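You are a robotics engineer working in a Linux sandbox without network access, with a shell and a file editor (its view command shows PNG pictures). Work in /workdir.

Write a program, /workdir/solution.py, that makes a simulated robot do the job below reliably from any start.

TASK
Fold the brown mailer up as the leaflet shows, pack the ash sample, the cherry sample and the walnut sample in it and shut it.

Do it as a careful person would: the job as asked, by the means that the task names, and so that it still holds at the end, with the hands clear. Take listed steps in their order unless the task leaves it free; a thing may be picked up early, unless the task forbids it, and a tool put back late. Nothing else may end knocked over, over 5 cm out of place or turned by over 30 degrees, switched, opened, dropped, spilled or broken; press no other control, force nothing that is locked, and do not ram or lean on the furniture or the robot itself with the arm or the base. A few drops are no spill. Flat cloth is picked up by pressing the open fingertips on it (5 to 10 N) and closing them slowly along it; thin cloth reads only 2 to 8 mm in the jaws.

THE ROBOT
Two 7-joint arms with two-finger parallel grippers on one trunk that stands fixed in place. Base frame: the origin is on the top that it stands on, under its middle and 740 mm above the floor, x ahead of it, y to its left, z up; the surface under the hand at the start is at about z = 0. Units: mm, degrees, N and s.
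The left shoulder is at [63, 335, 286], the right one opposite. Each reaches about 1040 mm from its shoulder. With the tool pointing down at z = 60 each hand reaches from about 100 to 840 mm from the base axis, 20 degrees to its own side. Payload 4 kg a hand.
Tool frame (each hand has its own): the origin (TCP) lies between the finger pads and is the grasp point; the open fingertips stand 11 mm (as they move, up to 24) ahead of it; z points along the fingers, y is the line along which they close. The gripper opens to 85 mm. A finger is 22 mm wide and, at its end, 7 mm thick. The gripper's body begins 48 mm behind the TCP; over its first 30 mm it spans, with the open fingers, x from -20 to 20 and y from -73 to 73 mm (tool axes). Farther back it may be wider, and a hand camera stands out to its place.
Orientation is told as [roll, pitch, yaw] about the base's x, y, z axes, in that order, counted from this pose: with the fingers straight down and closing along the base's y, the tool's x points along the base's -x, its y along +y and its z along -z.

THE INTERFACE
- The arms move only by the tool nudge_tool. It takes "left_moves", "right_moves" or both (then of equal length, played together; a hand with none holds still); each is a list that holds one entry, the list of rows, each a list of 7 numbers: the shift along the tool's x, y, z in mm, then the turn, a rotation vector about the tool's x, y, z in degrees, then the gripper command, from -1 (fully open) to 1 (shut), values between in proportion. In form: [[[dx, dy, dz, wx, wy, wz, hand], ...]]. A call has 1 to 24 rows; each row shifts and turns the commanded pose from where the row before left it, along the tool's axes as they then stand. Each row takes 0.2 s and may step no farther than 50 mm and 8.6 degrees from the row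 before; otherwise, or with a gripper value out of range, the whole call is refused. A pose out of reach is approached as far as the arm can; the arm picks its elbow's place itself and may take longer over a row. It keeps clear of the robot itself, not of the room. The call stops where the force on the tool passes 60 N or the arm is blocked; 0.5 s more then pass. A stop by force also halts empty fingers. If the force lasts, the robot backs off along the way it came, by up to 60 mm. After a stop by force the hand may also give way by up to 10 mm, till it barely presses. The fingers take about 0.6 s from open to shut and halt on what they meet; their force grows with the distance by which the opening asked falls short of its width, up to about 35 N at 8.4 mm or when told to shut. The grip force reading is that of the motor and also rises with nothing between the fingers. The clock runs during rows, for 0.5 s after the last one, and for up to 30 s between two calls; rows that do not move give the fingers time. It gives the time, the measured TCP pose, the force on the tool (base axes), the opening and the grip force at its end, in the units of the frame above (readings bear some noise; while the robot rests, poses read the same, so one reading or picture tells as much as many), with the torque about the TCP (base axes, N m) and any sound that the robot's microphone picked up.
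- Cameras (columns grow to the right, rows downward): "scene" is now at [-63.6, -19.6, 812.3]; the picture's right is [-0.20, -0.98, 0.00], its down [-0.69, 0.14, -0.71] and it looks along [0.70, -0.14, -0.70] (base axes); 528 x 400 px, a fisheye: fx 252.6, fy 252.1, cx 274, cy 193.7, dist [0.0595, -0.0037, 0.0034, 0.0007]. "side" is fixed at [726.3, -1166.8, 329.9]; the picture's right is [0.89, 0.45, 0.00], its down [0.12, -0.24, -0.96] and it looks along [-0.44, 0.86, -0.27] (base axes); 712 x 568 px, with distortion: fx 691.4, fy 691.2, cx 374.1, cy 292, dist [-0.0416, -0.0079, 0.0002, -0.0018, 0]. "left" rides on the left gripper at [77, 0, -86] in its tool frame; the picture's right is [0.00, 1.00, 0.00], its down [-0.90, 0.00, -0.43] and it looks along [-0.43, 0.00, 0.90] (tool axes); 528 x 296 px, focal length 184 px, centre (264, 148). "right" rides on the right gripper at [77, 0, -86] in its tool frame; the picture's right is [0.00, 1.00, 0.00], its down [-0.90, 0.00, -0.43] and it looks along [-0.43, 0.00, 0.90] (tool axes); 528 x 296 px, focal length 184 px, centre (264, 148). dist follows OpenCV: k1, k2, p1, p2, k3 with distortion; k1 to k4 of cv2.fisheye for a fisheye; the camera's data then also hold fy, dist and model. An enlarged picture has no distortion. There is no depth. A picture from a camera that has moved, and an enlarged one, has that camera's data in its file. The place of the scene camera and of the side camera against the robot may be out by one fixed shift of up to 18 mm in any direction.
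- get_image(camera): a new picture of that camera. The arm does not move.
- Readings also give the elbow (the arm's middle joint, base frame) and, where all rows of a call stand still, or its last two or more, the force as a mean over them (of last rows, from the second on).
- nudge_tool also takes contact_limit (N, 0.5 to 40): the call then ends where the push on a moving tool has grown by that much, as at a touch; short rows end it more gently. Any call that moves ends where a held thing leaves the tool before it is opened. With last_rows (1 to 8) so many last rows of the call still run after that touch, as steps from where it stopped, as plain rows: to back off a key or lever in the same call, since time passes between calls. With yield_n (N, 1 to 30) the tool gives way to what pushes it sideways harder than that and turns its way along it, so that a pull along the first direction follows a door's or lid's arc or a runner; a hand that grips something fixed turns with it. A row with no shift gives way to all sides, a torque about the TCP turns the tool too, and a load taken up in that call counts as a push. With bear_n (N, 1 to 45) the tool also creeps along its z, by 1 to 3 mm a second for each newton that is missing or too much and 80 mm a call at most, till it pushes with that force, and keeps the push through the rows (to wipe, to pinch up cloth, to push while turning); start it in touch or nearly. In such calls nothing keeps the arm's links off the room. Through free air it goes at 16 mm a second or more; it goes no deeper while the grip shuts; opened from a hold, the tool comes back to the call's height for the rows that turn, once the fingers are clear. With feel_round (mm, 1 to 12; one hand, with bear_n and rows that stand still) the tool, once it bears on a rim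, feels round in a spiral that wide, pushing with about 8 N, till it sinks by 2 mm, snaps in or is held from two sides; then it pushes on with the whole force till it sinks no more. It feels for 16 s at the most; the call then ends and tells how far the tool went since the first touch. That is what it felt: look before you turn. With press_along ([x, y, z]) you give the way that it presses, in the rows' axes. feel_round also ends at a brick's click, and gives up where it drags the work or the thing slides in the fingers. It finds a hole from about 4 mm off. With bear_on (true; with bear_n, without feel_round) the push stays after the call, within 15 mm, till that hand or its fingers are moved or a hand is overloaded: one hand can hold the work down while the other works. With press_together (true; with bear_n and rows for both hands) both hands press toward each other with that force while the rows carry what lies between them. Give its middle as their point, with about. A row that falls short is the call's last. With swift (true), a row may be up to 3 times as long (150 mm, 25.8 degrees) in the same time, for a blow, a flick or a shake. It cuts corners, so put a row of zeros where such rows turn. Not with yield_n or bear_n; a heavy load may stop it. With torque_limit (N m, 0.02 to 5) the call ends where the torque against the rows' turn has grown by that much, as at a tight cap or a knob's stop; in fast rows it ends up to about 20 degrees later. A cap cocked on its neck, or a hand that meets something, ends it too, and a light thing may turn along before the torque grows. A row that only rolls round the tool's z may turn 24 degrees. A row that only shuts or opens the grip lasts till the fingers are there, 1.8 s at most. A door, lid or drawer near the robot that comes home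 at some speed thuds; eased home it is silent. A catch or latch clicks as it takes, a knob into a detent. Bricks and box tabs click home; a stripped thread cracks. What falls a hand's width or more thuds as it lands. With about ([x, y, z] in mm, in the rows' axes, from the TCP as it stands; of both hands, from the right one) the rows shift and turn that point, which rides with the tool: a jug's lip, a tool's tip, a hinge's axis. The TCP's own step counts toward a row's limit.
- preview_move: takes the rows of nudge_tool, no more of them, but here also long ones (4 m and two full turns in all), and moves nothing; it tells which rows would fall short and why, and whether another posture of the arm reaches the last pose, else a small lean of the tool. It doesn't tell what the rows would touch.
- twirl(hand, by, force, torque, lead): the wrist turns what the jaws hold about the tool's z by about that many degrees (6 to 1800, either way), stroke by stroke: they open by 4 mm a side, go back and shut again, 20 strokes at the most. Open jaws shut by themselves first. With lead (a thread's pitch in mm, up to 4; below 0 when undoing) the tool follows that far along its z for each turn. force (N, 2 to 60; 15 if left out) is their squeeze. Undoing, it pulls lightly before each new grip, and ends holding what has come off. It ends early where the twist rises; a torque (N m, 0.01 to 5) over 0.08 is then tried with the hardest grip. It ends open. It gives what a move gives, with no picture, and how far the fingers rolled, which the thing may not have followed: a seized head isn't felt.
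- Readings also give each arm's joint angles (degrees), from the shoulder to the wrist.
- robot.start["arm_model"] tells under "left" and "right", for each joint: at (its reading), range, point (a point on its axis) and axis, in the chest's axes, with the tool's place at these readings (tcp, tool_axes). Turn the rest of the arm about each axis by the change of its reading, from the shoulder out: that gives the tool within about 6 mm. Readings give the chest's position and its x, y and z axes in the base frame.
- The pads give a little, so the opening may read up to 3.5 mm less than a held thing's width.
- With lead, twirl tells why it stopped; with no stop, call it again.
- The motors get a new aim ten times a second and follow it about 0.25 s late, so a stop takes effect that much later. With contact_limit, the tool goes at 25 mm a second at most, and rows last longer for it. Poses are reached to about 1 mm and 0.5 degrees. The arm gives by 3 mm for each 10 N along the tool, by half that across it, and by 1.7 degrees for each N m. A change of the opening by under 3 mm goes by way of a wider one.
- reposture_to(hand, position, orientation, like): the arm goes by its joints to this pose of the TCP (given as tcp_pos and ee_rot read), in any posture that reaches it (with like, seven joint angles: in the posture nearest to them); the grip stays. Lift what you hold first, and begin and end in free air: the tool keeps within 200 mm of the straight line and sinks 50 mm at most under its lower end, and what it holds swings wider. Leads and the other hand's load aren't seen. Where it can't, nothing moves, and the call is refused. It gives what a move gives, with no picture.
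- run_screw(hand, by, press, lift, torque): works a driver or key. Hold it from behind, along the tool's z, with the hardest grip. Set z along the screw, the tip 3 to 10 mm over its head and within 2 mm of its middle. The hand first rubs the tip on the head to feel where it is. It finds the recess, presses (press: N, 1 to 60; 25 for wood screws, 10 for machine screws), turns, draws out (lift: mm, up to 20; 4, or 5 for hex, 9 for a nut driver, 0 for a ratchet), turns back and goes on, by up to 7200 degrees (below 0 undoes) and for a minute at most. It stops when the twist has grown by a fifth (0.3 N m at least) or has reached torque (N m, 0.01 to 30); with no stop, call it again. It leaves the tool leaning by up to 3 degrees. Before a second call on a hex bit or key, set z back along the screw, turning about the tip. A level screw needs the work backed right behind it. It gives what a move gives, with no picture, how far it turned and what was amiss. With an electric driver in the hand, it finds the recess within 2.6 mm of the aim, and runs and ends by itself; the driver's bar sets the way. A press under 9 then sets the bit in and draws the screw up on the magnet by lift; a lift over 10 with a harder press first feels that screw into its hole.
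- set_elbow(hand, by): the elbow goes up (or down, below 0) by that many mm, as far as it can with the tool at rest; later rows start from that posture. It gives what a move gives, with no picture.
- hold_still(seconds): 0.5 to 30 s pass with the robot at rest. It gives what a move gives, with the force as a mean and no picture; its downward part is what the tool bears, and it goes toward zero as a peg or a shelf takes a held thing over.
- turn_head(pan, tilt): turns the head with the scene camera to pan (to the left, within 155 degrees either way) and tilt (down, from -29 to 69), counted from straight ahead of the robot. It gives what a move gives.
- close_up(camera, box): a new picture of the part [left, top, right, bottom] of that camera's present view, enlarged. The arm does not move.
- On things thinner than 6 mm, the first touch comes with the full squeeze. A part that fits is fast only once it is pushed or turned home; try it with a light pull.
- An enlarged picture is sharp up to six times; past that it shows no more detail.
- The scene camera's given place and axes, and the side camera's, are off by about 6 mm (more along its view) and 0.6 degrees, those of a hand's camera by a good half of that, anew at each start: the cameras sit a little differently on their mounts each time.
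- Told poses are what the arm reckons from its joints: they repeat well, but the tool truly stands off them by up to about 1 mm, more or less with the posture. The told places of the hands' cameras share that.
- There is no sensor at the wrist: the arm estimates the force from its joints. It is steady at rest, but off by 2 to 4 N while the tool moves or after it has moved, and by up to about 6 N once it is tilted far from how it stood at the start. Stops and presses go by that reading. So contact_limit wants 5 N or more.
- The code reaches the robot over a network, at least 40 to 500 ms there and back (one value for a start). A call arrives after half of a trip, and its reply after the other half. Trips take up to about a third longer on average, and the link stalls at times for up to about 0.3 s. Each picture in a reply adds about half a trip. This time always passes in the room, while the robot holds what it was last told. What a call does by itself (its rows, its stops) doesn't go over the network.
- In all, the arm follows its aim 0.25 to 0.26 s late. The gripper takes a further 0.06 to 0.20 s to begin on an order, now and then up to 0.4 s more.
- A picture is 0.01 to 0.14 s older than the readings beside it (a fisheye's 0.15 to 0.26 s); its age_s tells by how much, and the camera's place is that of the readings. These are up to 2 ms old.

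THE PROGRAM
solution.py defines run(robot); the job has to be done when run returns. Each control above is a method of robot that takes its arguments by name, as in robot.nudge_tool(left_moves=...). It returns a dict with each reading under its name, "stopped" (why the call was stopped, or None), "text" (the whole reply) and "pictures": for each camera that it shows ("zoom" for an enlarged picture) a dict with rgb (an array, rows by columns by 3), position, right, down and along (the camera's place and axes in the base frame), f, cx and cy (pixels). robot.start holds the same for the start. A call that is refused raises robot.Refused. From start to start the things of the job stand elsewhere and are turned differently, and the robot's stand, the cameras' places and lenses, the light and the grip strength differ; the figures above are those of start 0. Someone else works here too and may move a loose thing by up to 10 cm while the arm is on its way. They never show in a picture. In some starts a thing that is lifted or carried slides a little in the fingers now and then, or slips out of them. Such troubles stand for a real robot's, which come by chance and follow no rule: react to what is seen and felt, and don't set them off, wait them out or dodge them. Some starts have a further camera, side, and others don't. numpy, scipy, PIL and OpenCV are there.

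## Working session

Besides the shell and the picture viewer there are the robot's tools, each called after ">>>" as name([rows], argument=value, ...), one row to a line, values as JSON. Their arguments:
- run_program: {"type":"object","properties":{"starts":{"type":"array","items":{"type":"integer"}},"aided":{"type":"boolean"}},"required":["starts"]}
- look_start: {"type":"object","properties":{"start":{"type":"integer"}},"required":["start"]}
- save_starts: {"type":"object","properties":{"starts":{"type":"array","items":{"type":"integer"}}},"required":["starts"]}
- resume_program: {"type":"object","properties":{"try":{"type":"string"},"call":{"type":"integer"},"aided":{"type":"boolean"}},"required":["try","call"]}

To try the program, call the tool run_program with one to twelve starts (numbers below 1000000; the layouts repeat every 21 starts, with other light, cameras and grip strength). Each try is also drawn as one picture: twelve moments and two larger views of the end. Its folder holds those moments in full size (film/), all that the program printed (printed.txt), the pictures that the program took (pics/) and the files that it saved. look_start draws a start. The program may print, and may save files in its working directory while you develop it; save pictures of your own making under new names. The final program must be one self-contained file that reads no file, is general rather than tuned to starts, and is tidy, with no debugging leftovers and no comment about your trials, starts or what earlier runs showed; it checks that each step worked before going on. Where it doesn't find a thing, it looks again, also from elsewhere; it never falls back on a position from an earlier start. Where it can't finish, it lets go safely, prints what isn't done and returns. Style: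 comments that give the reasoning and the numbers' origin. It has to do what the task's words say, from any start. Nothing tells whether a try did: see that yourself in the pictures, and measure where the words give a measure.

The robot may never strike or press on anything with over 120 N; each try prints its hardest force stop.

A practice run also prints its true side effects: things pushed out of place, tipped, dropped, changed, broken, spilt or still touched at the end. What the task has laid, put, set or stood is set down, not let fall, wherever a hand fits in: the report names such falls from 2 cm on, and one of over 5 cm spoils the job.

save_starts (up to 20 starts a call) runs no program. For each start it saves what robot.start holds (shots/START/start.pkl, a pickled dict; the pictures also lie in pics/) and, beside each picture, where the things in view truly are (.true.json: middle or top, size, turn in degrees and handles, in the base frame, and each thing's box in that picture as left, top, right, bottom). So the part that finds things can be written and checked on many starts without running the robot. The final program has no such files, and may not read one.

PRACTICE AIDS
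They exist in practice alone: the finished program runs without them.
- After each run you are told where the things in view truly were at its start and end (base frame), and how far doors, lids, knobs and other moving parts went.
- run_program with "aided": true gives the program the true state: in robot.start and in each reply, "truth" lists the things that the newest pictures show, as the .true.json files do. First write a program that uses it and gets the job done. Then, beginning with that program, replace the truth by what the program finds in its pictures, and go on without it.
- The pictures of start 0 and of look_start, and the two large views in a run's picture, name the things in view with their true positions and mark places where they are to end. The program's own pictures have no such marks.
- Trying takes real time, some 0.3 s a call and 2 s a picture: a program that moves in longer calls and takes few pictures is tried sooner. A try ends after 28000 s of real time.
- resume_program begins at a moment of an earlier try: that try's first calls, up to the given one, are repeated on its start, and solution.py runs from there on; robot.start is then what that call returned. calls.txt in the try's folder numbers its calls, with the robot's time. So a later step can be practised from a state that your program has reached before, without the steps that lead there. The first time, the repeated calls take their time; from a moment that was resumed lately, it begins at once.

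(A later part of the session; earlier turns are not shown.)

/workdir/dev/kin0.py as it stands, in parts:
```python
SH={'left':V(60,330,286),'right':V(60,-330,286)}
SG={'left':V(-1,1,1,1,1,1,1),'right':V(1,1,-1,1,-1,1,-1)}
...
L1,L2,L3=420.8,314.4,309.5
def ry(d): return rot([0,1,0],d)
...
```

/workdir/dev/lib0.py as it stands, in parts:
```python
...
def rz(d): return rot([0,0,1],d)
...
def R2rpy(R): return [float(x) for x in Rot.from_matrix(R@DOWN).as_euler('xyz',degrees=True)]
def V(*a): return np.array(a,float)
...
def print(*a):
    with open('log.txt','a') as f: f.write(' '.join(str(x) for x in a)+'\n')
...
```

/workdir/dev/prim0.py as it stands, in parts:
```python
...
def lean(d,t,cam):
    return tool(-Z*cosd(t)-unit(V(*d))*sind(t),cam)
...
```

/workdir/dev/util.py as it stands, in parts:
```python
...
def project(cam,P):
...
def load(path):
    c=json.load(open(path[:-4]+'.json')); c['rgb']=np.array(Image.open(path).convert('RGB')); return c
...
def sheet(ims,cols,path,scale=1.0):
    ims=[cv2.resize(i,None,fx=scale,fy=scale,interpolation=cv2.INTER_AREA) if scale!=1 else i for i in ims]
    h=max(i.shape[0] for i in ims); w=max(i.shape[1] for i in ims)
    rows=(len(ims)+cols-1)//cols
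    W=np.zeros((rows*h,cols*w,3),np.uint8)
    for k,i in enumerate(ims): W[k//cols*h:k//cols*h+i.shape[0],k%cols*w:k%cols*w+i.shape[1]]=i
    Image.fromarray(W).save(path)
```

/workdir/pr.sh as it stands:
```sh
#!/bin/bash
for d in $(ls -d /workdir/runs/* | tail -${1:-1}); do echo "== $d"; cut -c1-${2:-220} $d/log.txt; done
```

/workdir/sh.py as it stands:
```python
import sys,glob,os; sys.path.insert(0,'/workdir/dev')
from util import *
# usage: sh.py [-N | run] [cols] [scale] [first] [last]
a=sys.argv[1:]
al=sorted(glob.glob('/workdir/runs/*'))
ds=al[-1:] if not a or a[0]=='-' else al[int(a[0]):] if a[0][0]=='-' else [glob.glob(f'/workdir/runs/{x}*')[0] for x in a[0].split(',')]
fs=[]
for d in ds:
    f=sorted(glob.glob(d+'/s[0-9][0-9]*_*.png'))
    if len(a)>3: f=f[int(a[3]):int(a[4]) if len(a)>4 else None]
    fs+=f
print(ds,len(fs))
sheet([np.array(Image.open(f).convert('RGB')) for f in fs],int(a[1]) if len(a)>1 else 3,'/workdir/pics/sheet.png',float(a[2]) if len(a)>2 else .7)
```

```bash
cd /workdir; python3 sh.py - 3 .6; ./pr.sh
```

```text
['/workdir/runs/008_start17'] 9
== /workdir/runs/008_start17
post right [  0.  23.   0.  99.   0.  59. -40.] [0.6, 22.8, 0.7, 98.6, -0.3, 58.7, -39.7]
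post left [-119.    3. -180.  116.   -8.   42.   17.] [-7.4, 18.7, -62.1, 92.6, 0.9, 62.7, 92.5]
pressed t15  l 111.8 -161.3 25.9 F 1.6 -9.9 21.8 w0 | r -212.7 -0.5 25.9 F 0.4 -0.8 9.0 w0
dragged t18  l 23.7 -110.3 47.8 F -0.0 1.1 -0.3 w0 | r -222.4 98.6 25.9 F -1.8 -2.4 8.7 w0
     | box [295.0, -387.0, 2.0] -176.0 0
REACH ["left hand out of reach, approached as far as the arm can: row 8 (row 8: the arm would meet the robot's body; short by 7.0 mm and 3.0 degrees)"]
REACH ["left hand out of reach, approached as far as the arm can: row 8 (row 8: the arm would meet the robot's body; short by 7.0 mm and 3.0 degrees)"]
REACH ['left hand out of reach, approached as far as the arm can: row 3 (row 3: the arm would meet the other arm; short by 8.0 mm and 3.0 degrees)']
REACH ["left hand out of reach, approached as far as the arm can: row 1 (row 1: the arm would meet the robot's body; short by 33.0 mm and 0.0 degrees)"]
hold t27  l 142.6 -125.6 27.0 F 1.9 -4.7 19.9 w0 | r -75.0 -101.0 75.5 F -0.1 -0.8 0.8 w0
table -0.4 t29 row 1 (right hand): the force on the tool changed r -45.0 -142.8 23.4 F -0.2 0.8 1.3 w0
edge t32  r -45.4 -127.6 23.4 F -0.7 -3.2 2.9 w0
lifted t34  r -45.9 -112.9 62.0 F -0.0 -0.4 0.0 w0
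     | box [289.0, -399.0, 2.0] -180.0 0
90 t39  l 142.4 -122.9 26.5 F 1.6 -6.4 29.8 w0 | r -45.5 -67.4 71.7 F -0.3 0.4 -0.4 w0
     | box [289.0, -399.0, 2.0] -180.0 0
     | box [289.0, -399.0, 2.0] -180.0 0
105 t43  l 142.4 -122.8 26.5 F 2.0 -6.6 30.0 w0 | r -44.9 -54.5 70.8 F -0.6 -0.7 0.9 w0
     | box [289.0, -399.0, 2.0] -180.0 0
     | box [289.0, -399.0, 2.0] -180.0 0
120 t47  l 142.3 -122.7 26.5 F 2.0 -6.0 29.2 w0 | r -44.9 -39.0 71.3 F -1.3 -0.3 0.1 w0
     | box [290.0, -399.0, 2.0] -180.0 0
     | box [290.0, -399.0, 2.0] -180.0 0
     | box [290.0, -399.0, 2.0] -180.0 0
```

View /workdir/pics/sheet.png

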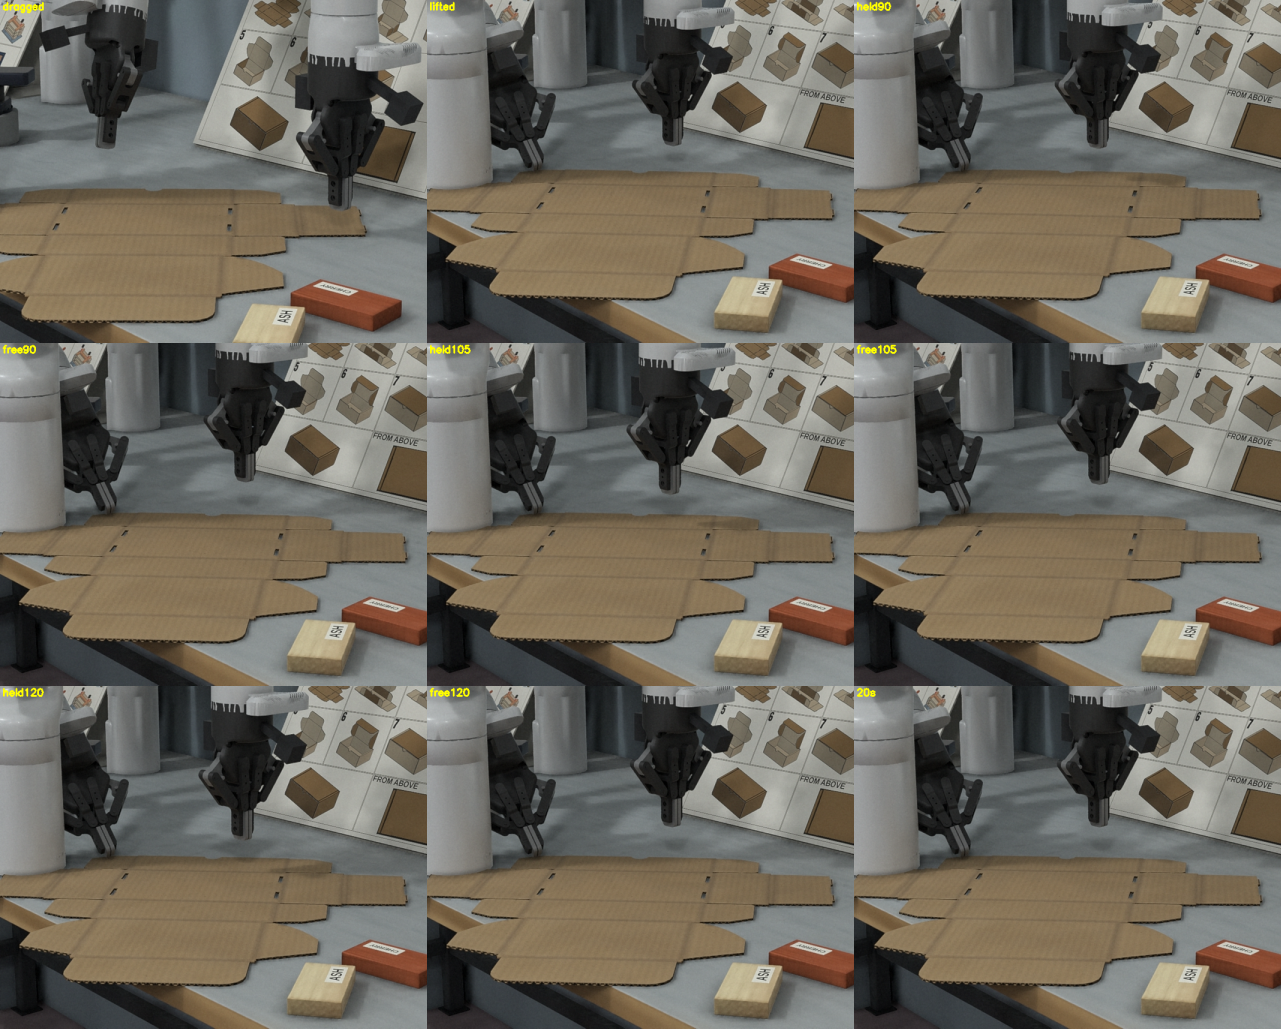

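```bash
cd /workdir; cat runs/008_start17/calls.txt | head -8; python3 - <<'E'
for f in('lib0','kin0','prim0'): exec(open(f'/workdir/dev/{f}.py').read())
from builtins import print
np.set_printoptions(precision=1,suppress=True)
def fk(h,q):
    q=V(*q)*SG[h]; M=rz(q[0])@ry(q[1]); E=SH[h]+L1*M[:,2]; M=M@rz(q[2])@ry(q[3]); W=E+L2*M[:,2]; M=M@rz(q[4])@ry(q[5])@rz(q[6]+180); return W+L3*M[:,2],np.array(R2rpy(M)),E,W
print(fk('left',[-7.4, 18.7, -62.1, 92.6, 0.9, 62.7, 92.5]))
print(R2rpy(lean(V(-.3,1,0),25,-V(-.3,1,0))))
E
```

```text
1 5.9 s reposture_to
2 9.5 s reposture_to
3 12.2 s nudge_tool
4 13.6 s nudge_tool
5 14.9 s nudge_tool
6 17.7 s nudge_tool
7 18.6 s nudge_tool
8 18.7 s close_up
(array([348.6, -25.6, 337. ]), array([-16.4,  14.9,  33.9]), array([193.8, 347.4, 684.6]), array([363.1,  89.5, 624. ]))
[6.3611093629270335e-15, 24.999999999999996, 106.69924423399362]
```

View /workdir/runs/008_start17/film.png

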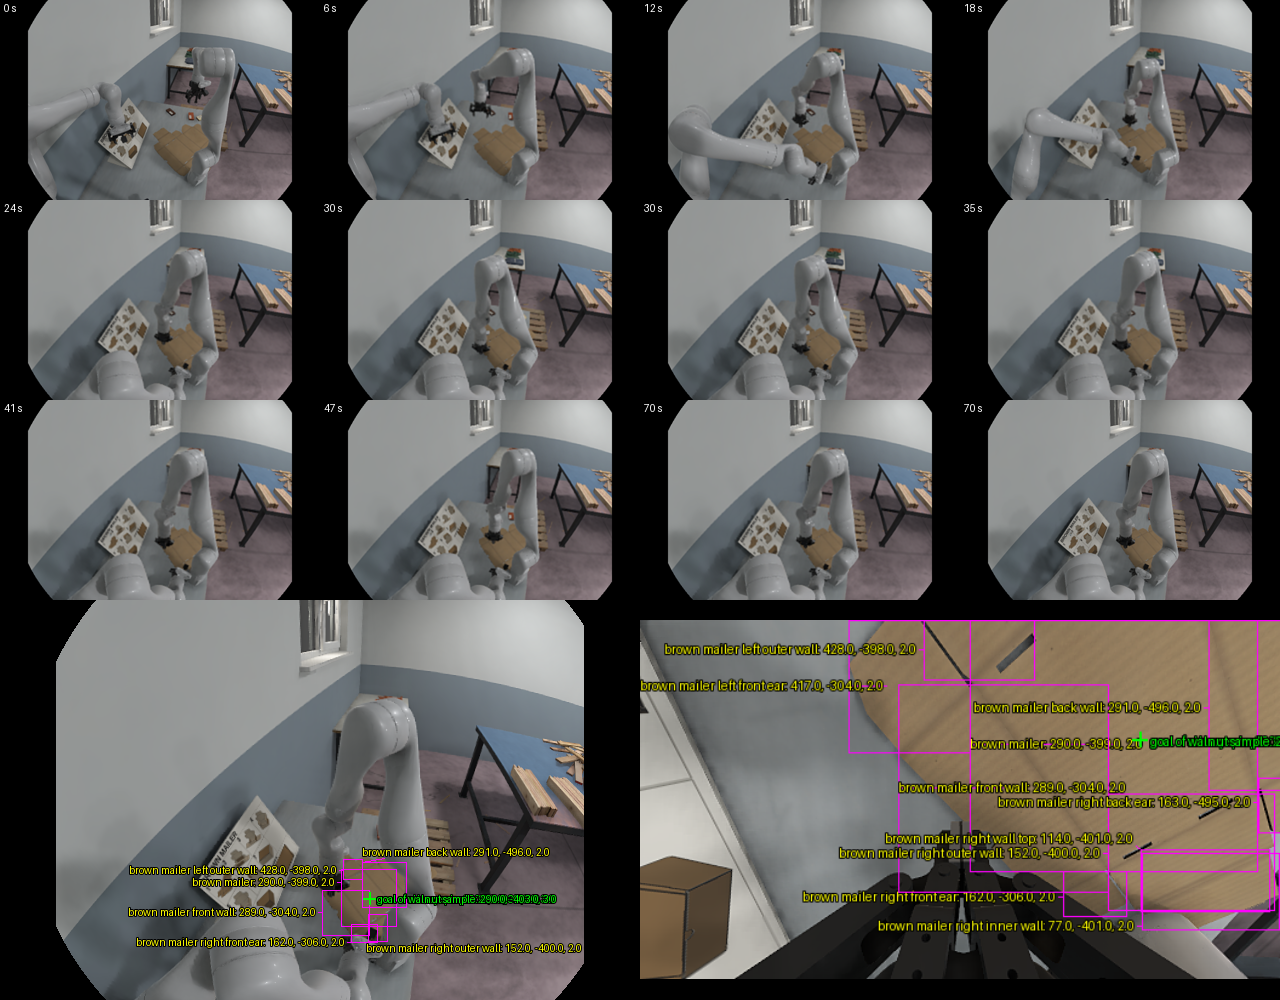

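```bash
cd /workdir; python3 - <<'E'
import sys; sys.path.insert(0,'/workdir/dev')
from util import *
ims=[]
for s,cam in((0,'side'),(1,'side'),(8,'side'),(15,'side'),(2,'scene'),(4,'scene')):
    c=load(f'shots/{s}/pics/000_{cam}.png'); im=c['rgb'].copy()
    im=cv2.resize(im,None,fx=1,fy=1)
    def line(P,col): 
        u,v=project(c,np.array(P,float)); cv2.polylines(im,[np.c_[u,v].astype(np.int32)],False,col,1)
    a=np.linspace(0,2*np.pi,30)
    for z in(0,):
        line(np.c_[-50+55*np.cos(a),55*np.sin(a),a*0+z],(255,0,0))
        for y in(330,-330): line(np.c_[60+46*np.cos(a),y+46*np.sin(a),a*0+z],(255,0,0))
    line([[0,0,z] for z in range(0,500,20)],(0,255,0))
    line([[-100,0,z] for z in range(0,500,20)],(0,255,255))
    st=lambda s,t,z:[(s+t)/2**.5,(s-t)/2**.5,z]
    line([st(420,t,0) for t in range(-300,900,30)],(255,255,0))
    line([st(-270,t,0) for t in range(-100,900,30)],(255,255,0))
    ims.append(im[:420,:600])
sheet(ims,3,'pics/mast.png')
E
```

```text
(no output)
```

View /workdir/pics/mast.png

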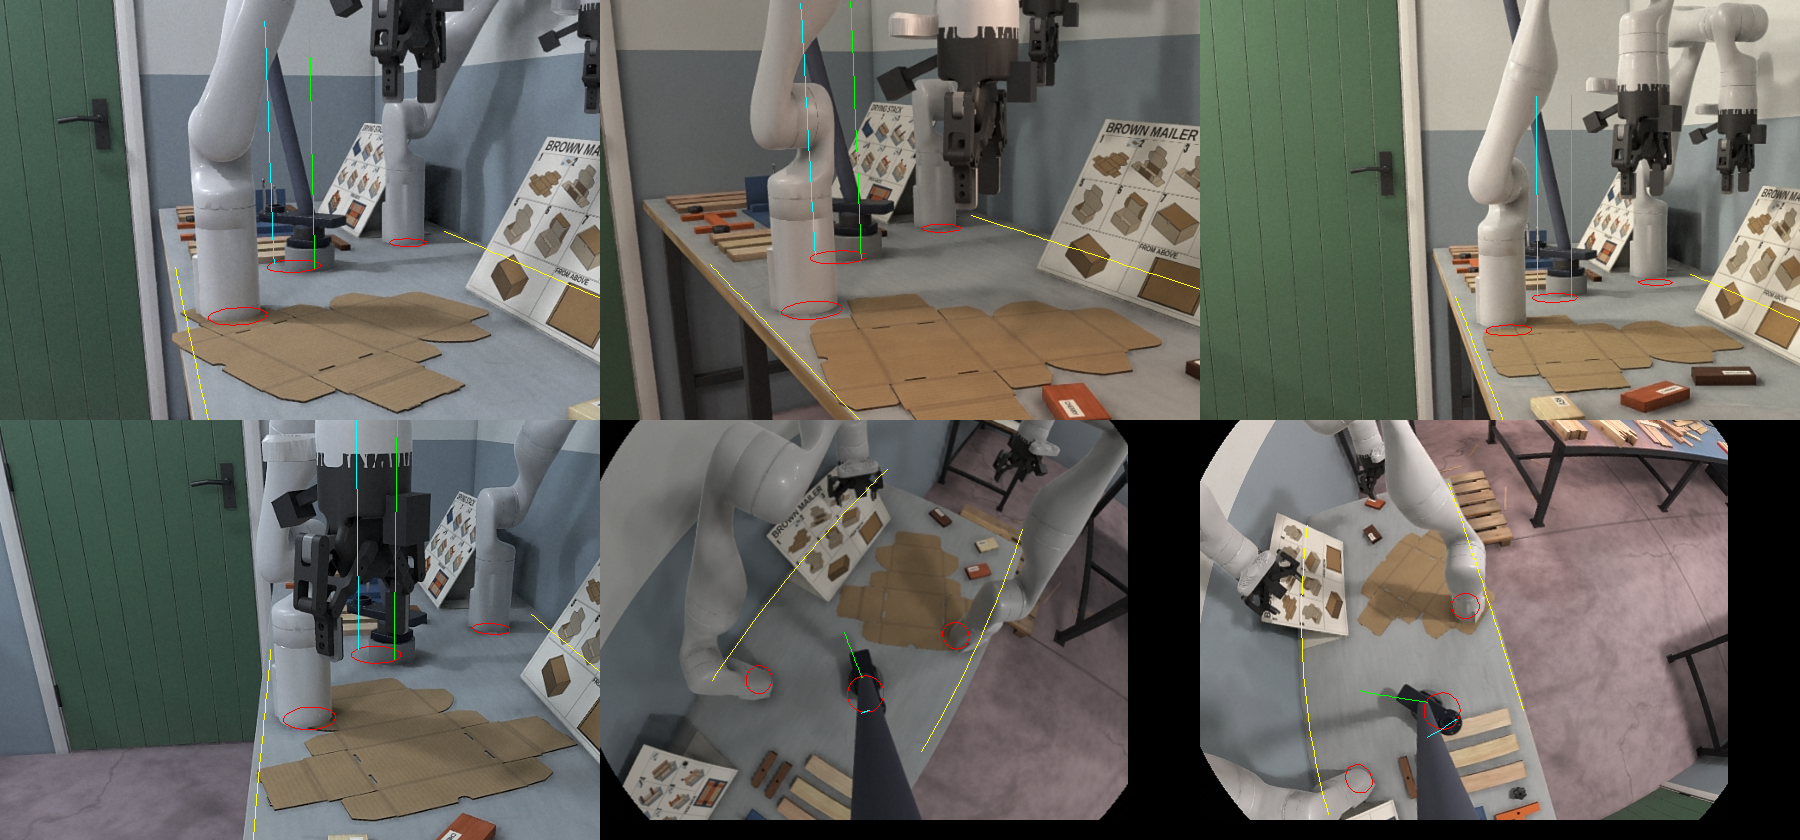

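```bash
cd /workdir && ls && cat dev/lib0.py
```

```text
__pycache__
dev
mk.sh
pics
pr.sh
runs
sh.py
shots
show_truth.py
solution.py
start0
import numpy as np, cv2, time
from PIL import Image
from scipy.spatial.transform import Rotation as Rot
DOWN=np.diag([-1.,1.,-1.])
def rot(axis,deg):
    a=np.asarray(axis,float); return Rot.from_rotvec(a/np.linalg.norm(a)*np.radians(deg)).as_matrix()
def rz(d): return rot([0,0,1],d)
def rpy2R(r): return Rot.from_euler('xyz',r,degrees=True).as_matrix()@DOWN
def R2rpy(R): return [float(x) for x in Rot.from_matrix(R@DOWN).as_euler('xyz',degrees=True)]
def V(*a): return np.array(a,float)
def gcmd(w): return float(np.clip(1-2*w/85.,-1,1))
class Bot:
    def __init__(s,robot):
        s.r=robot; s.last=robot.start; s.n=0
        s.g={h:gcmd(robot.start[h+'_gripper_width']) for h in('left','right')}
        for h in s.g:
            if s.g[h]>.95: s.g[h]=1.
        s.truth={}; s.cmd={h:s.pose(h) for h in s.g}
        s.note(robot.start)
    def note(s,r):
        if 'left_tcp_pos' in r: s.last=r
        for t in (r.get('truth') or []): s.truth[t['name']]=t
        return r
    def pose(s,h): return V(*s.last[h+'_tcp_pos']),rpy2R(s.last[h+'_ee_rot'])
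    def force(s,h): return V(*s.last[h+'_wrist_force'])
    def say(s,tag,hands=('left','right')):
        r=s.last
        f=lambda v:' '.join(f'{x:.1f}' for x in v)
        O,M=getattr(s,'frame',(V(0,0,0),np.eye(3)))
        print(tag,f"t{r['clock']:.0f}",(r['stopped'] or '')[11:60],' | '.join(f"{h[0]} {f((s.pose(h)[0]-O)@M)} F {f(s.force(h)@M)} w{r[h+'_gripper_width']:.0f}" for h in hands),*[ (k,r[k]) for k in r if 'sound' in k or 'hear' in k or 'micro' in k])
    def go(s,left=None,right=None,step=40,turn=8,hold=0,start=None,**kw):
        """left/right: lists of (p,R,width or None)"""
        ways={h:w for h,w in(('left',left),('right',right)) if w is not None}
        cur=dict(s.cmd); begin=dict(s.cmd)
        rows={h:[] for h in ways}
        n=max(len(w) for w in ways.values())
        for i in range(n):
            seg={}
            m=1
            for h,w in ways.items():
                p,R,*g=w[min(i,len(w)-1)]
                p0,R0=cur[h]
                rv=Rot.from_matrix(R0.T@R).as_rotvec()
                g1=s.g[h] if not g or g[0] is None else gcmd(g[0])
                seg[h]=(p0,R0,V(*p),rv,s.g[h],g1)
                m=max(m,int(np.ceil(np.linalg.norm(p-p0)/step)),int(np.ceil(np.degrees(np.linalg.norm(rv))/turn)))
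            for h,(p0,R0,p,rv,g0,g1) in seg.items():
                Rk=R0
                for k in range(m):
                    d=Rk.T@(p-p0)/m
                    rows[h].append([*map(float,d),*map(float,np.degrees(rv)/m),g0+(g1-g0)*(k+1)/m])
                    Rk=Rk@Rot.from_rotvec(rv/m).as_matrix()
                cur[h]=(p,Rk); s.g[h]=g1
        for h in ways: rows[h]+=[[0,0,0,0,0,0,s.g[h]]]*hold
        N=len(next(iter(rows.values())))
        for i in range(0,N,24):
            r=s.note(s.r.nudge_tool(**{h+'_moves':[rows[h][i:i+24]] for h in rows},**kw))
            if r['stopped']: break
        for h in ways:
            s.cmd[h]=cur[h]
            if r['stopped'] or 'yield_n' in kw or 'out of reach' in r['text']:
                p,R=s.pose(h); s.cmd[h]=(p,R)
                if r['stopped'] and 'as far along' in r['stopped'] and n==1:
                    d=cur[h][0]-begin[h][0]; d/=np.linalg.norm(d)+1e-9
                    s.cmd[h]=(begin[h][0]+d*((p-begin[h][0])@d),cur[h][1])
                if 'out of reach' in r['text']: print('REACH',[l for l in r['text'].split(chr(10)) if 'out of reach' in l])
        return r
    def mv(s,h,p,R=None,w=None,**kw):
        return s.go(**{h:[(V(*p),s.cmd[h][1] if R is None else R,w)]},**kw)
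    def grip(s,h,w):
        s.g[h]=gcmd(w)
        return s.note(s.r.nudge_tool(**{h+'_moves':[[[0,0,0,0,0,0,s.g[h]]]]}))
    def rep(s,h,p,R,like=None):
        kw={} if like is None else {'like':[float(x) for x in like]}
        s.cmd[h]=(V(*p),R)
        return s.note(s.r.reposture_to(hand=h,position=[float(x) for x in p],orientation=R2rpy(R),**kw))
    def pic(s,cam,tag=None):
        r=s.note(s.r.get_image(camera=cam)); c=r['pictures'][cam]
        if tag: s.save(c,tag)
        return c
    def save(s,c,tag):
        s.n+=1
        im=c['rgb'].copy(); cv2.putText(im,tag,(4,16),0,.55,(255,255,0),2)
        Image.fromarray(im).save(f's{s.n:02d}_{tag}.png')
    def zoom(s,cam,P,half,tag=None):
        c=s.cams[cam] if hasattr(s,'cams') and cam in s.cams else s.r.start['pictures'].get(cam) or s.pic(cam)
        if not hasattr(s,'cams'): s.cams={}
        s.cams[cam]=c
        u,v=project(c,P); k=c['f']*half/np.linalg.norm(V(*P)-c['position'])
        H,W=c['rgb'].shape[:2]
        box=[int(max(0,u-k)),int(max(0,v-k*H/W)),int(min(W,u+k)),int(min(H,v+k*H/W))]
        r=s.note(s.r.close_up(camera=cam,box=box)); z=r['pictures']['zoom']
        if tag: s.save(z,tag)
        s.fresh=[t['name'] for t in r.get('truth') or []]
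        return z
    def angles(s):
        ab=lambda n:''.join(w[0] if w in('left','right') else w[:4]+'.' for w in n.split()[2:] if w!='wall')
        print('   ',' '.join(f"{ab(n)}={t['now']:.0f}" for n,t in s.truth.items() if 'now' in t and abs(t['now'])>1.5 and n in getattr(s,'fresh',[n])), '| box',s.truth['brown mailer']['centre'],s.truth['brown mailer']['yaw'],s.truth['brown mailer']['tilt'])
def project(cam,P):
    P=np.asarray(P,float)
    d=P-np.array(cam['position'])
    x=d@np.array(cam['right']); y=d@np.array(cam['down']); z=d@np.array(cam['along'])
    zz=np.where(z>5,z,1)
    a,b=x/zz,y/zz
    if cam.get('model')=='fisheye':
        r=np.hypot(x,y)+1e-9; th=np.arctan2(r,z); k=cam['dist']
        td=th*(1+k[0]*th**2+k[1]*th**4+k[2]*th**6+k[3]*th**8)
        a,b=x/r*td,y/r*td
    return cam['cx']+cam['f']*a,cam['cy']+cam.get('fy',cam['f'])*b

import os,re
def variant():
    for k in range(100):
        try: os.close(os.open(f'/tmp/var_{RUNID}_{k}',os.O_CREAT|os.O_EXCL)); return k
        except FileExistsError: pass
def print(*a):
    with open('log.txt','a') as f: f.write(' '.join(str(x) for x in a)+'\n')
def hold(b,h,n):
    R=b.cmd[h][1]
    r=b.note(b.r.nudge_tool(**{h+'_moves':[[[0,0,0,0,0,0,b.g[h]]]*4]},bear_n=n,bear_on=True,press_along=[float(x) for x in R.T@V(0,0,-1)]))
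```

```bash
cd /workdir && cat dev/kin0.py dev/prim0.py dev/e3.py; cat dev/util.py; cat mk.sh pr.sh sh.py
```

```text
SH={'left':V(60,330,286),'right':V(60,-330,286)}
SG={'left':V(-1,1,1,1,1,1,1),'right':V(1,1,-1,1,-1,1,-1)}
LIM=np.array([[-175,175],[-126,126],[-175,175],[2,145],[-175,175],[-117,117],[-175,175]],float)
L1,L2,L3=420.8,314.4,309.5
def ry(d): return rot([0,1,0],d)
def unit(v): return v/np.linalg.norm(v)
def wrap(a): return (a+180)%360-180
def ik(h,p,R,sw=0,flip=False):
    S=SH[h]; W=V(*p)-L3*R[:,2]; d=np.linalg.norm(W-S)
    if not 243<d<L1+L2-.5: return None
    n=(W-S)/d; up=unit(V(0,0,1)-n*n[2])
    a=(L1**2-L2**2+d*d)/(2*d)
    E=S+a*n+np.sqrt(L1**2-a*a)*(rot(n,sw)@up)
    e=unit(E-S); f=unit(W-E)
    q1=np.degrees(np.arctan2(e[1],e[0])); q2=np.degrees(np.arccos(e[2]))
    M=rz(q1)@ry(q2); g=M.T@f
    q3=np.degrees(np.arctan2(g[1],g[0])); q4=np.degrees(np.arccos(g[2]))
    M=M@rz(q3)@ry(q4); T=M.T@R@rz(180)
    q5=np.degrees(np.arctan2(T[1,2],T[0,2])); q6=np.degrees(np.arccos(np.clip(T[2,2],-1,1)))
    if flip: q5,q6=q5+180,-q6
    T=(rz(q5)@ry(q6)).T@T
    q7=np.degrees(np.arctan2(T[1,0],T[0,0]))
    return wrap(V(q1,q2,q3,q4,q5,q6,q7)*SG[h])
def margin(q): return -99 if q is None else float(np.min(np.minimum(q-LIM[:,0],LIM[:,1]-q)))
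def swivel(h,p,R,E):
    S=SH[h]; W=V(*p)-L3*R[:,2]; n=unit(W-S); up=unit(V(0,0,1)-n*n[2]); e=V(*E)-S
    return np.degrees(np.arctan2(e@np.cross(n,up),e@up))
def tool(z,x):
    z=unit(V(*z)); x=V(*x); x=unit(x-z*(x@z)); return np.column_stack([x,np.cross(z,x),z])
def post(b,h,p,R,sw=0):
    qs=[ik(h,p,R,sw,f) for f in(False,True)]
    q=qs[0] if margin(qs[0])>10 else max(qs,key=margin)
    r=b.rep(h,p,R,q); print('post',h,np.round(q),r[h+'_joint angles'])
Z=V(0,0,1)
TIP=23.8
def st(s,t): return V(s+t,s-t,0)/2**.5
def cosd(a): return np.cos(np.radians(a))
def sind(a): return np.sin(np.radians(a))
class Box:
    def __init__(s,c,yaw): s.c=V(c[0],c[1],0); s.yaw=yaw; s.M=rz(yaw); s.U,s.W=s.M.T[:2]
    def __call__(s,u,v,z=0): return s.c+s.M@V(u,v,z)
    def d(s,u,v,z=0): return s.M@V(u,v,z)
def truebox(b):
    t=b.truth['brown mailer']; B=Box(t['centre'],t['yaw'])
    # finer yaw and place from every flat part in view
    b.frame=(B.c,B.M); return B
def look(b,B,tag,at=(0,0,50),half=260,cam='side'):
    b.zoom(cam,B(*at),half,tag); b.angles()
def sync(b,h): b.cmd[h]=b.pose(h)
def corner(R,d):
    """offset from the TCP of the shut fingertips' lower edge that leads in direction d"""
    a=R.T@d
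    return R@(V(11*np.sign(a[0]),0,TIP) if abs(a[0])>abs(a[1]) else V(0,7*np.sign(a[1]),TIP))
def press(b,h,P,R,n=30):
    low=min((R@V(x,y,TIP))[2] for x in(-11,11) for y in(-7,7))
    c=R@V(0,0,TIP); p=V(P[0]-c[0],P[1]-c[1],P[2]-low)
    b.mv(h,p+6*Z,R); b.mv(h,p-4*Z,contact_limit=6); hold(b,h,n)
def unpress(b,h,up=25):
    sync(b,h); b.mv(h,b.cmd[h][0]+up*Z); sync(b,h)
def drag(b,h,B0,B1,uv,R):
    p=B0(*uv,14)
    b.mv(h,p+8*Z,R,85); b.mv(h,p-6*Z,contact_limit=6); b.say('touch')
    b.note(b.r.nudge_tool(**{h+'_moves':[[[0,0,0,0,0,0,-1]]*3]},bear_n=10)); b.say('bear')
    z=b.cmd[h][0][2]; dy=wrap(B1.yaw-B0.yaw); way=[]
    for k in np.linspace(0,1,9)[1:]:
        Bk=Box(B0.c+(B1.c-B0.c)*k,B0.yaw+dy*k); way.append((Bk(*uv,z),rz(dy*k)@R))
    b.go(**{h:way},step=15,turn=4,bear_n=10); b.say('dragged')
    unpress(b,h,40)
def lift(b,h,H,out,L,R,upto=40,pre=8):
    """H: point on the crease; out: flat direction of the panel"""
    c=corner(R,-out); at=lambda r,z:H*V(1,1,0)+out*r+z*Z-c
    b.mv(h,at(L+8,8),R); b.mv(h,at(L+8,-3),contact_limit=6)
    z0=(b.pose(h)[0]+c)[2]; b.say(f'table {z0:.1f}',[h])
    b.mv(h,at(L+8,z0+.3)); b.mv(h,at(L-pre,z0),step=3); b.say('edge',[h])
    b.go(**{h:[(at((L-pre)*cosd(a),z0+(L-pre*a/upto)*sind(a)),R) for a in np.linspace(0,upto,9)[1:]]}); b.say('lifted',[h])
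    b.mv(h,at((L+6)*cosd(upto-15)+4,L*sind(upto)-10))
    return at
def lean(d,t,cam):
    return tool(-Z*cosd(t)-unit(V(*d))*sind(t),cam)
def tipat(P,R):
    low=min((R@V(x,y,TIP))[2] for x in(-11,11) for y in(-7,7))
    c=R@V(0,0,TIP); return V(P[0]-c[0],P[1]-c[1],P[2]-low)
def drag2(b,B0,B1,uv,R):
    at=lambda B,z:{h:[(tipat(B(*uv[h],z),R[h]),R[h],0)] for h in uv}
    b.go(**at(B0,20)); b.go(**at(B0,-2),step=8); b.say('pressed')
    dy=wrap(B1.yaw-B0.yaw); way={h:[] for h in uv}
    for k in np.linspace(0,1,9)[1:]:
        for h,w in at(Box(B0.c+(B1.c-B0.c)*k,B0.yaw+dy*k),-2).items(): way[h]+=w
    b.go(**way,step=15); b.say('dragged')
    b.go(**at(B1,30))
def run(robot):
    b=Bot(robot); k=variant()
    B0=truebox(b); B1=Box(st(45,455),140); U,W=B1.U,B1.W
    RL=lean(V(-.3,1,0),25,-V(-.3,1,0)); RR=tool(-Z,-U)
    post(b,'right',B0(-213,0,200),RR)
    post(b,'left',V(230,-30,300),RL)
    b.go(left=[(B0(0,0,150),RL,0)],right=[(B0(-213,0,100),RR,0)])
    drag2(b,B0,B1,{'left':(0,0),'right':(-213,0)},{'left':RL,'right':RR})
    look(b,B1,'dragged'); B=truebox(b); U,W=B.U,B.W
    RL=lean(U,35,-U)
    b.go(left=[(B(50,20,60),RL)],right=[(B(-40,-140,80),RR)])
    press(b,'left',B(45,20,3),RL); b.say('hold')
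    at=lift(b,'right',B(-40,-61.5),-W,68.5,RR); look(b,B,'lifted')
    b.go(right=[(at(75,12),RR),(at(58,14),RR),(at(50,24),RR),(at(42,33),RR),(at(30,42),RR),(at(15,47),RR),(at(1.5,48),RR)],step=8); b.say('90'); look(b,B,'held90')
    b.mv('right',at(50,48)); look(b,B,'free90')
    for a in(105,120):
        b.mv('right',at(1.5+48/np.tan(np.radians(a)),48),step=10); b.say(f'{a}'); look(b,B,f'held{a}')
        b.mv('right',at(40,48)); look(b,B,f'free{a}')
    b.note(robot.hold_still(seconds=20)); look(b,B,'20s')
import numpy as np, cv2, json, glob, pickle
from PIL import Image
def project(cam,P):
    P=np.asarray(P,float)
    d=P-np.array(cam['position'])
    x=d@np.array(cam['right']); y=d@np.array(cam['down']); z=d@np.array(cam['along'])
    ok=z>5
    zz=np.where(ok,z,1)
    a,b=x/zz,y/zz
    m=cam.get('model')
    if m=='fisheye':
        r=np.hypot(x,y)+1e-9; th=np.arctan2(r,z); k=cam['dist']
        td=th*(1+k[0]*th**2+k[1]*th**4+k[2]*th**6+k[3]*th**8)
        a,b=x/r*td,y/r*td; ok=th<1.4
    elif m=='radial':
        k1,k2,p1,p2,k3=cam['dist']; r2=a*a+b*b
        ok&=r2<1.2
        s=1+k1*r2+k2*r2**2+k3*r2**3
        a,b=a*s+2*p1*a*b+p2*(r2+2*a*a), b*s+p1*(r2+2*b*b)+2*p2*a*b
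    u=cam['cx']+cam['f']*a; v=cam['cy']+cam.get('fy',cam['f'])*b
    return np.where(ok,u,-1e4),np.where(ok,v,-1e4)
def topview(cam,x0=-250,x1=900,y0=-950,y1=450,res=2.0,z=0):
    # picture: up = +x, left = +y
    xs=np.arange(x1,x0,-res); ys=np.arange(y1,y0,-res)
    X,Y=np.meshgrid(xs,ys,indexing='ij')
    u,v=project(cam,np.stack([X,Y,np.full_like(X,z)],-1))
    return cv2.remap(cam['rgb'],(u-.5).astype(np.float32),(v-.5).astype(np.float32),cv2.INTER_LINEAR)
def load(path):
    c=json.load(open(path[:-4]+'.json')); c['rgb']=np.array(Image.open(path).convert('RGB')); return c
def truth(s):
    th={}
    for f in glob.glob(f'/workdir/shots/{s}/pics/*.true.json'):
        for t in json.load(open(f))['things']: th[t['name']]=t
    return th
def sheet(ims,cols,path,scale=1.0):
    ims=[cv2.resize(i,None,fx=scale,fy=scale,interpolation=cv2.INTER_AREA) if scale!=1 else i for i in ims]
    h=max(i.shape[0] for i in ims); w=max(i.shape[1] for i in ims)
    rows=(len(ims)+cols-1)//cols
    W=np.zeros((rows*h,cols*w,3),np.uint8)
    for k,i in enumerate(ims): W[k//cols*h:k//cols*h+i.shape[0],k%cols*w:k%cols*w+i.shape[1]]=i
    Image.fromarray(W).save(path)
#!/bin/bash
cd /workdir; (echo "RUNID=$(date +%s)"; cat "$@") > solution.py; python3 -m py_compile solution.py
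#!/bin/bash
for d in $(ls -d /workdir/runs/* | tail -${1:-1}); do echo "== $d"; cut -c1-${2:-220} $d/log.txt; done
import sys,glob,os; sys.path.insert(0,'/workdir/dev')
from util import *
# usage: sh.py [-N | run] [cols] [scale] [first] [last]
a=sys.argv[1:]
al=sorted(glob.glob('/workdir/runs/*'))
ds=al[-1:] if not a or a[0]=='-' else al[int(a[0]):] if a[0][0]=='-' else [glob.glob(f'/workdir/runs/{x}*')[0] for x in a[0].split(',')]
fs=[]
for d in ds:
    f=sorted(glob.glob(d+'/s[0-9][0-9]*_*.png'))
    if len(a)>3: f=f[int(a[3]):int(a[4]) if len(a)>4 else None]
    fs+=f
print(ds,len(fs))
sheet([np.array(Image.open(f).convert('RGB')) for f in fs],int(a[1]) if len(a)>1 else 3,'/workdir/pics/sheet.png',float(a[2]) if len(a)>2 else .7)
```

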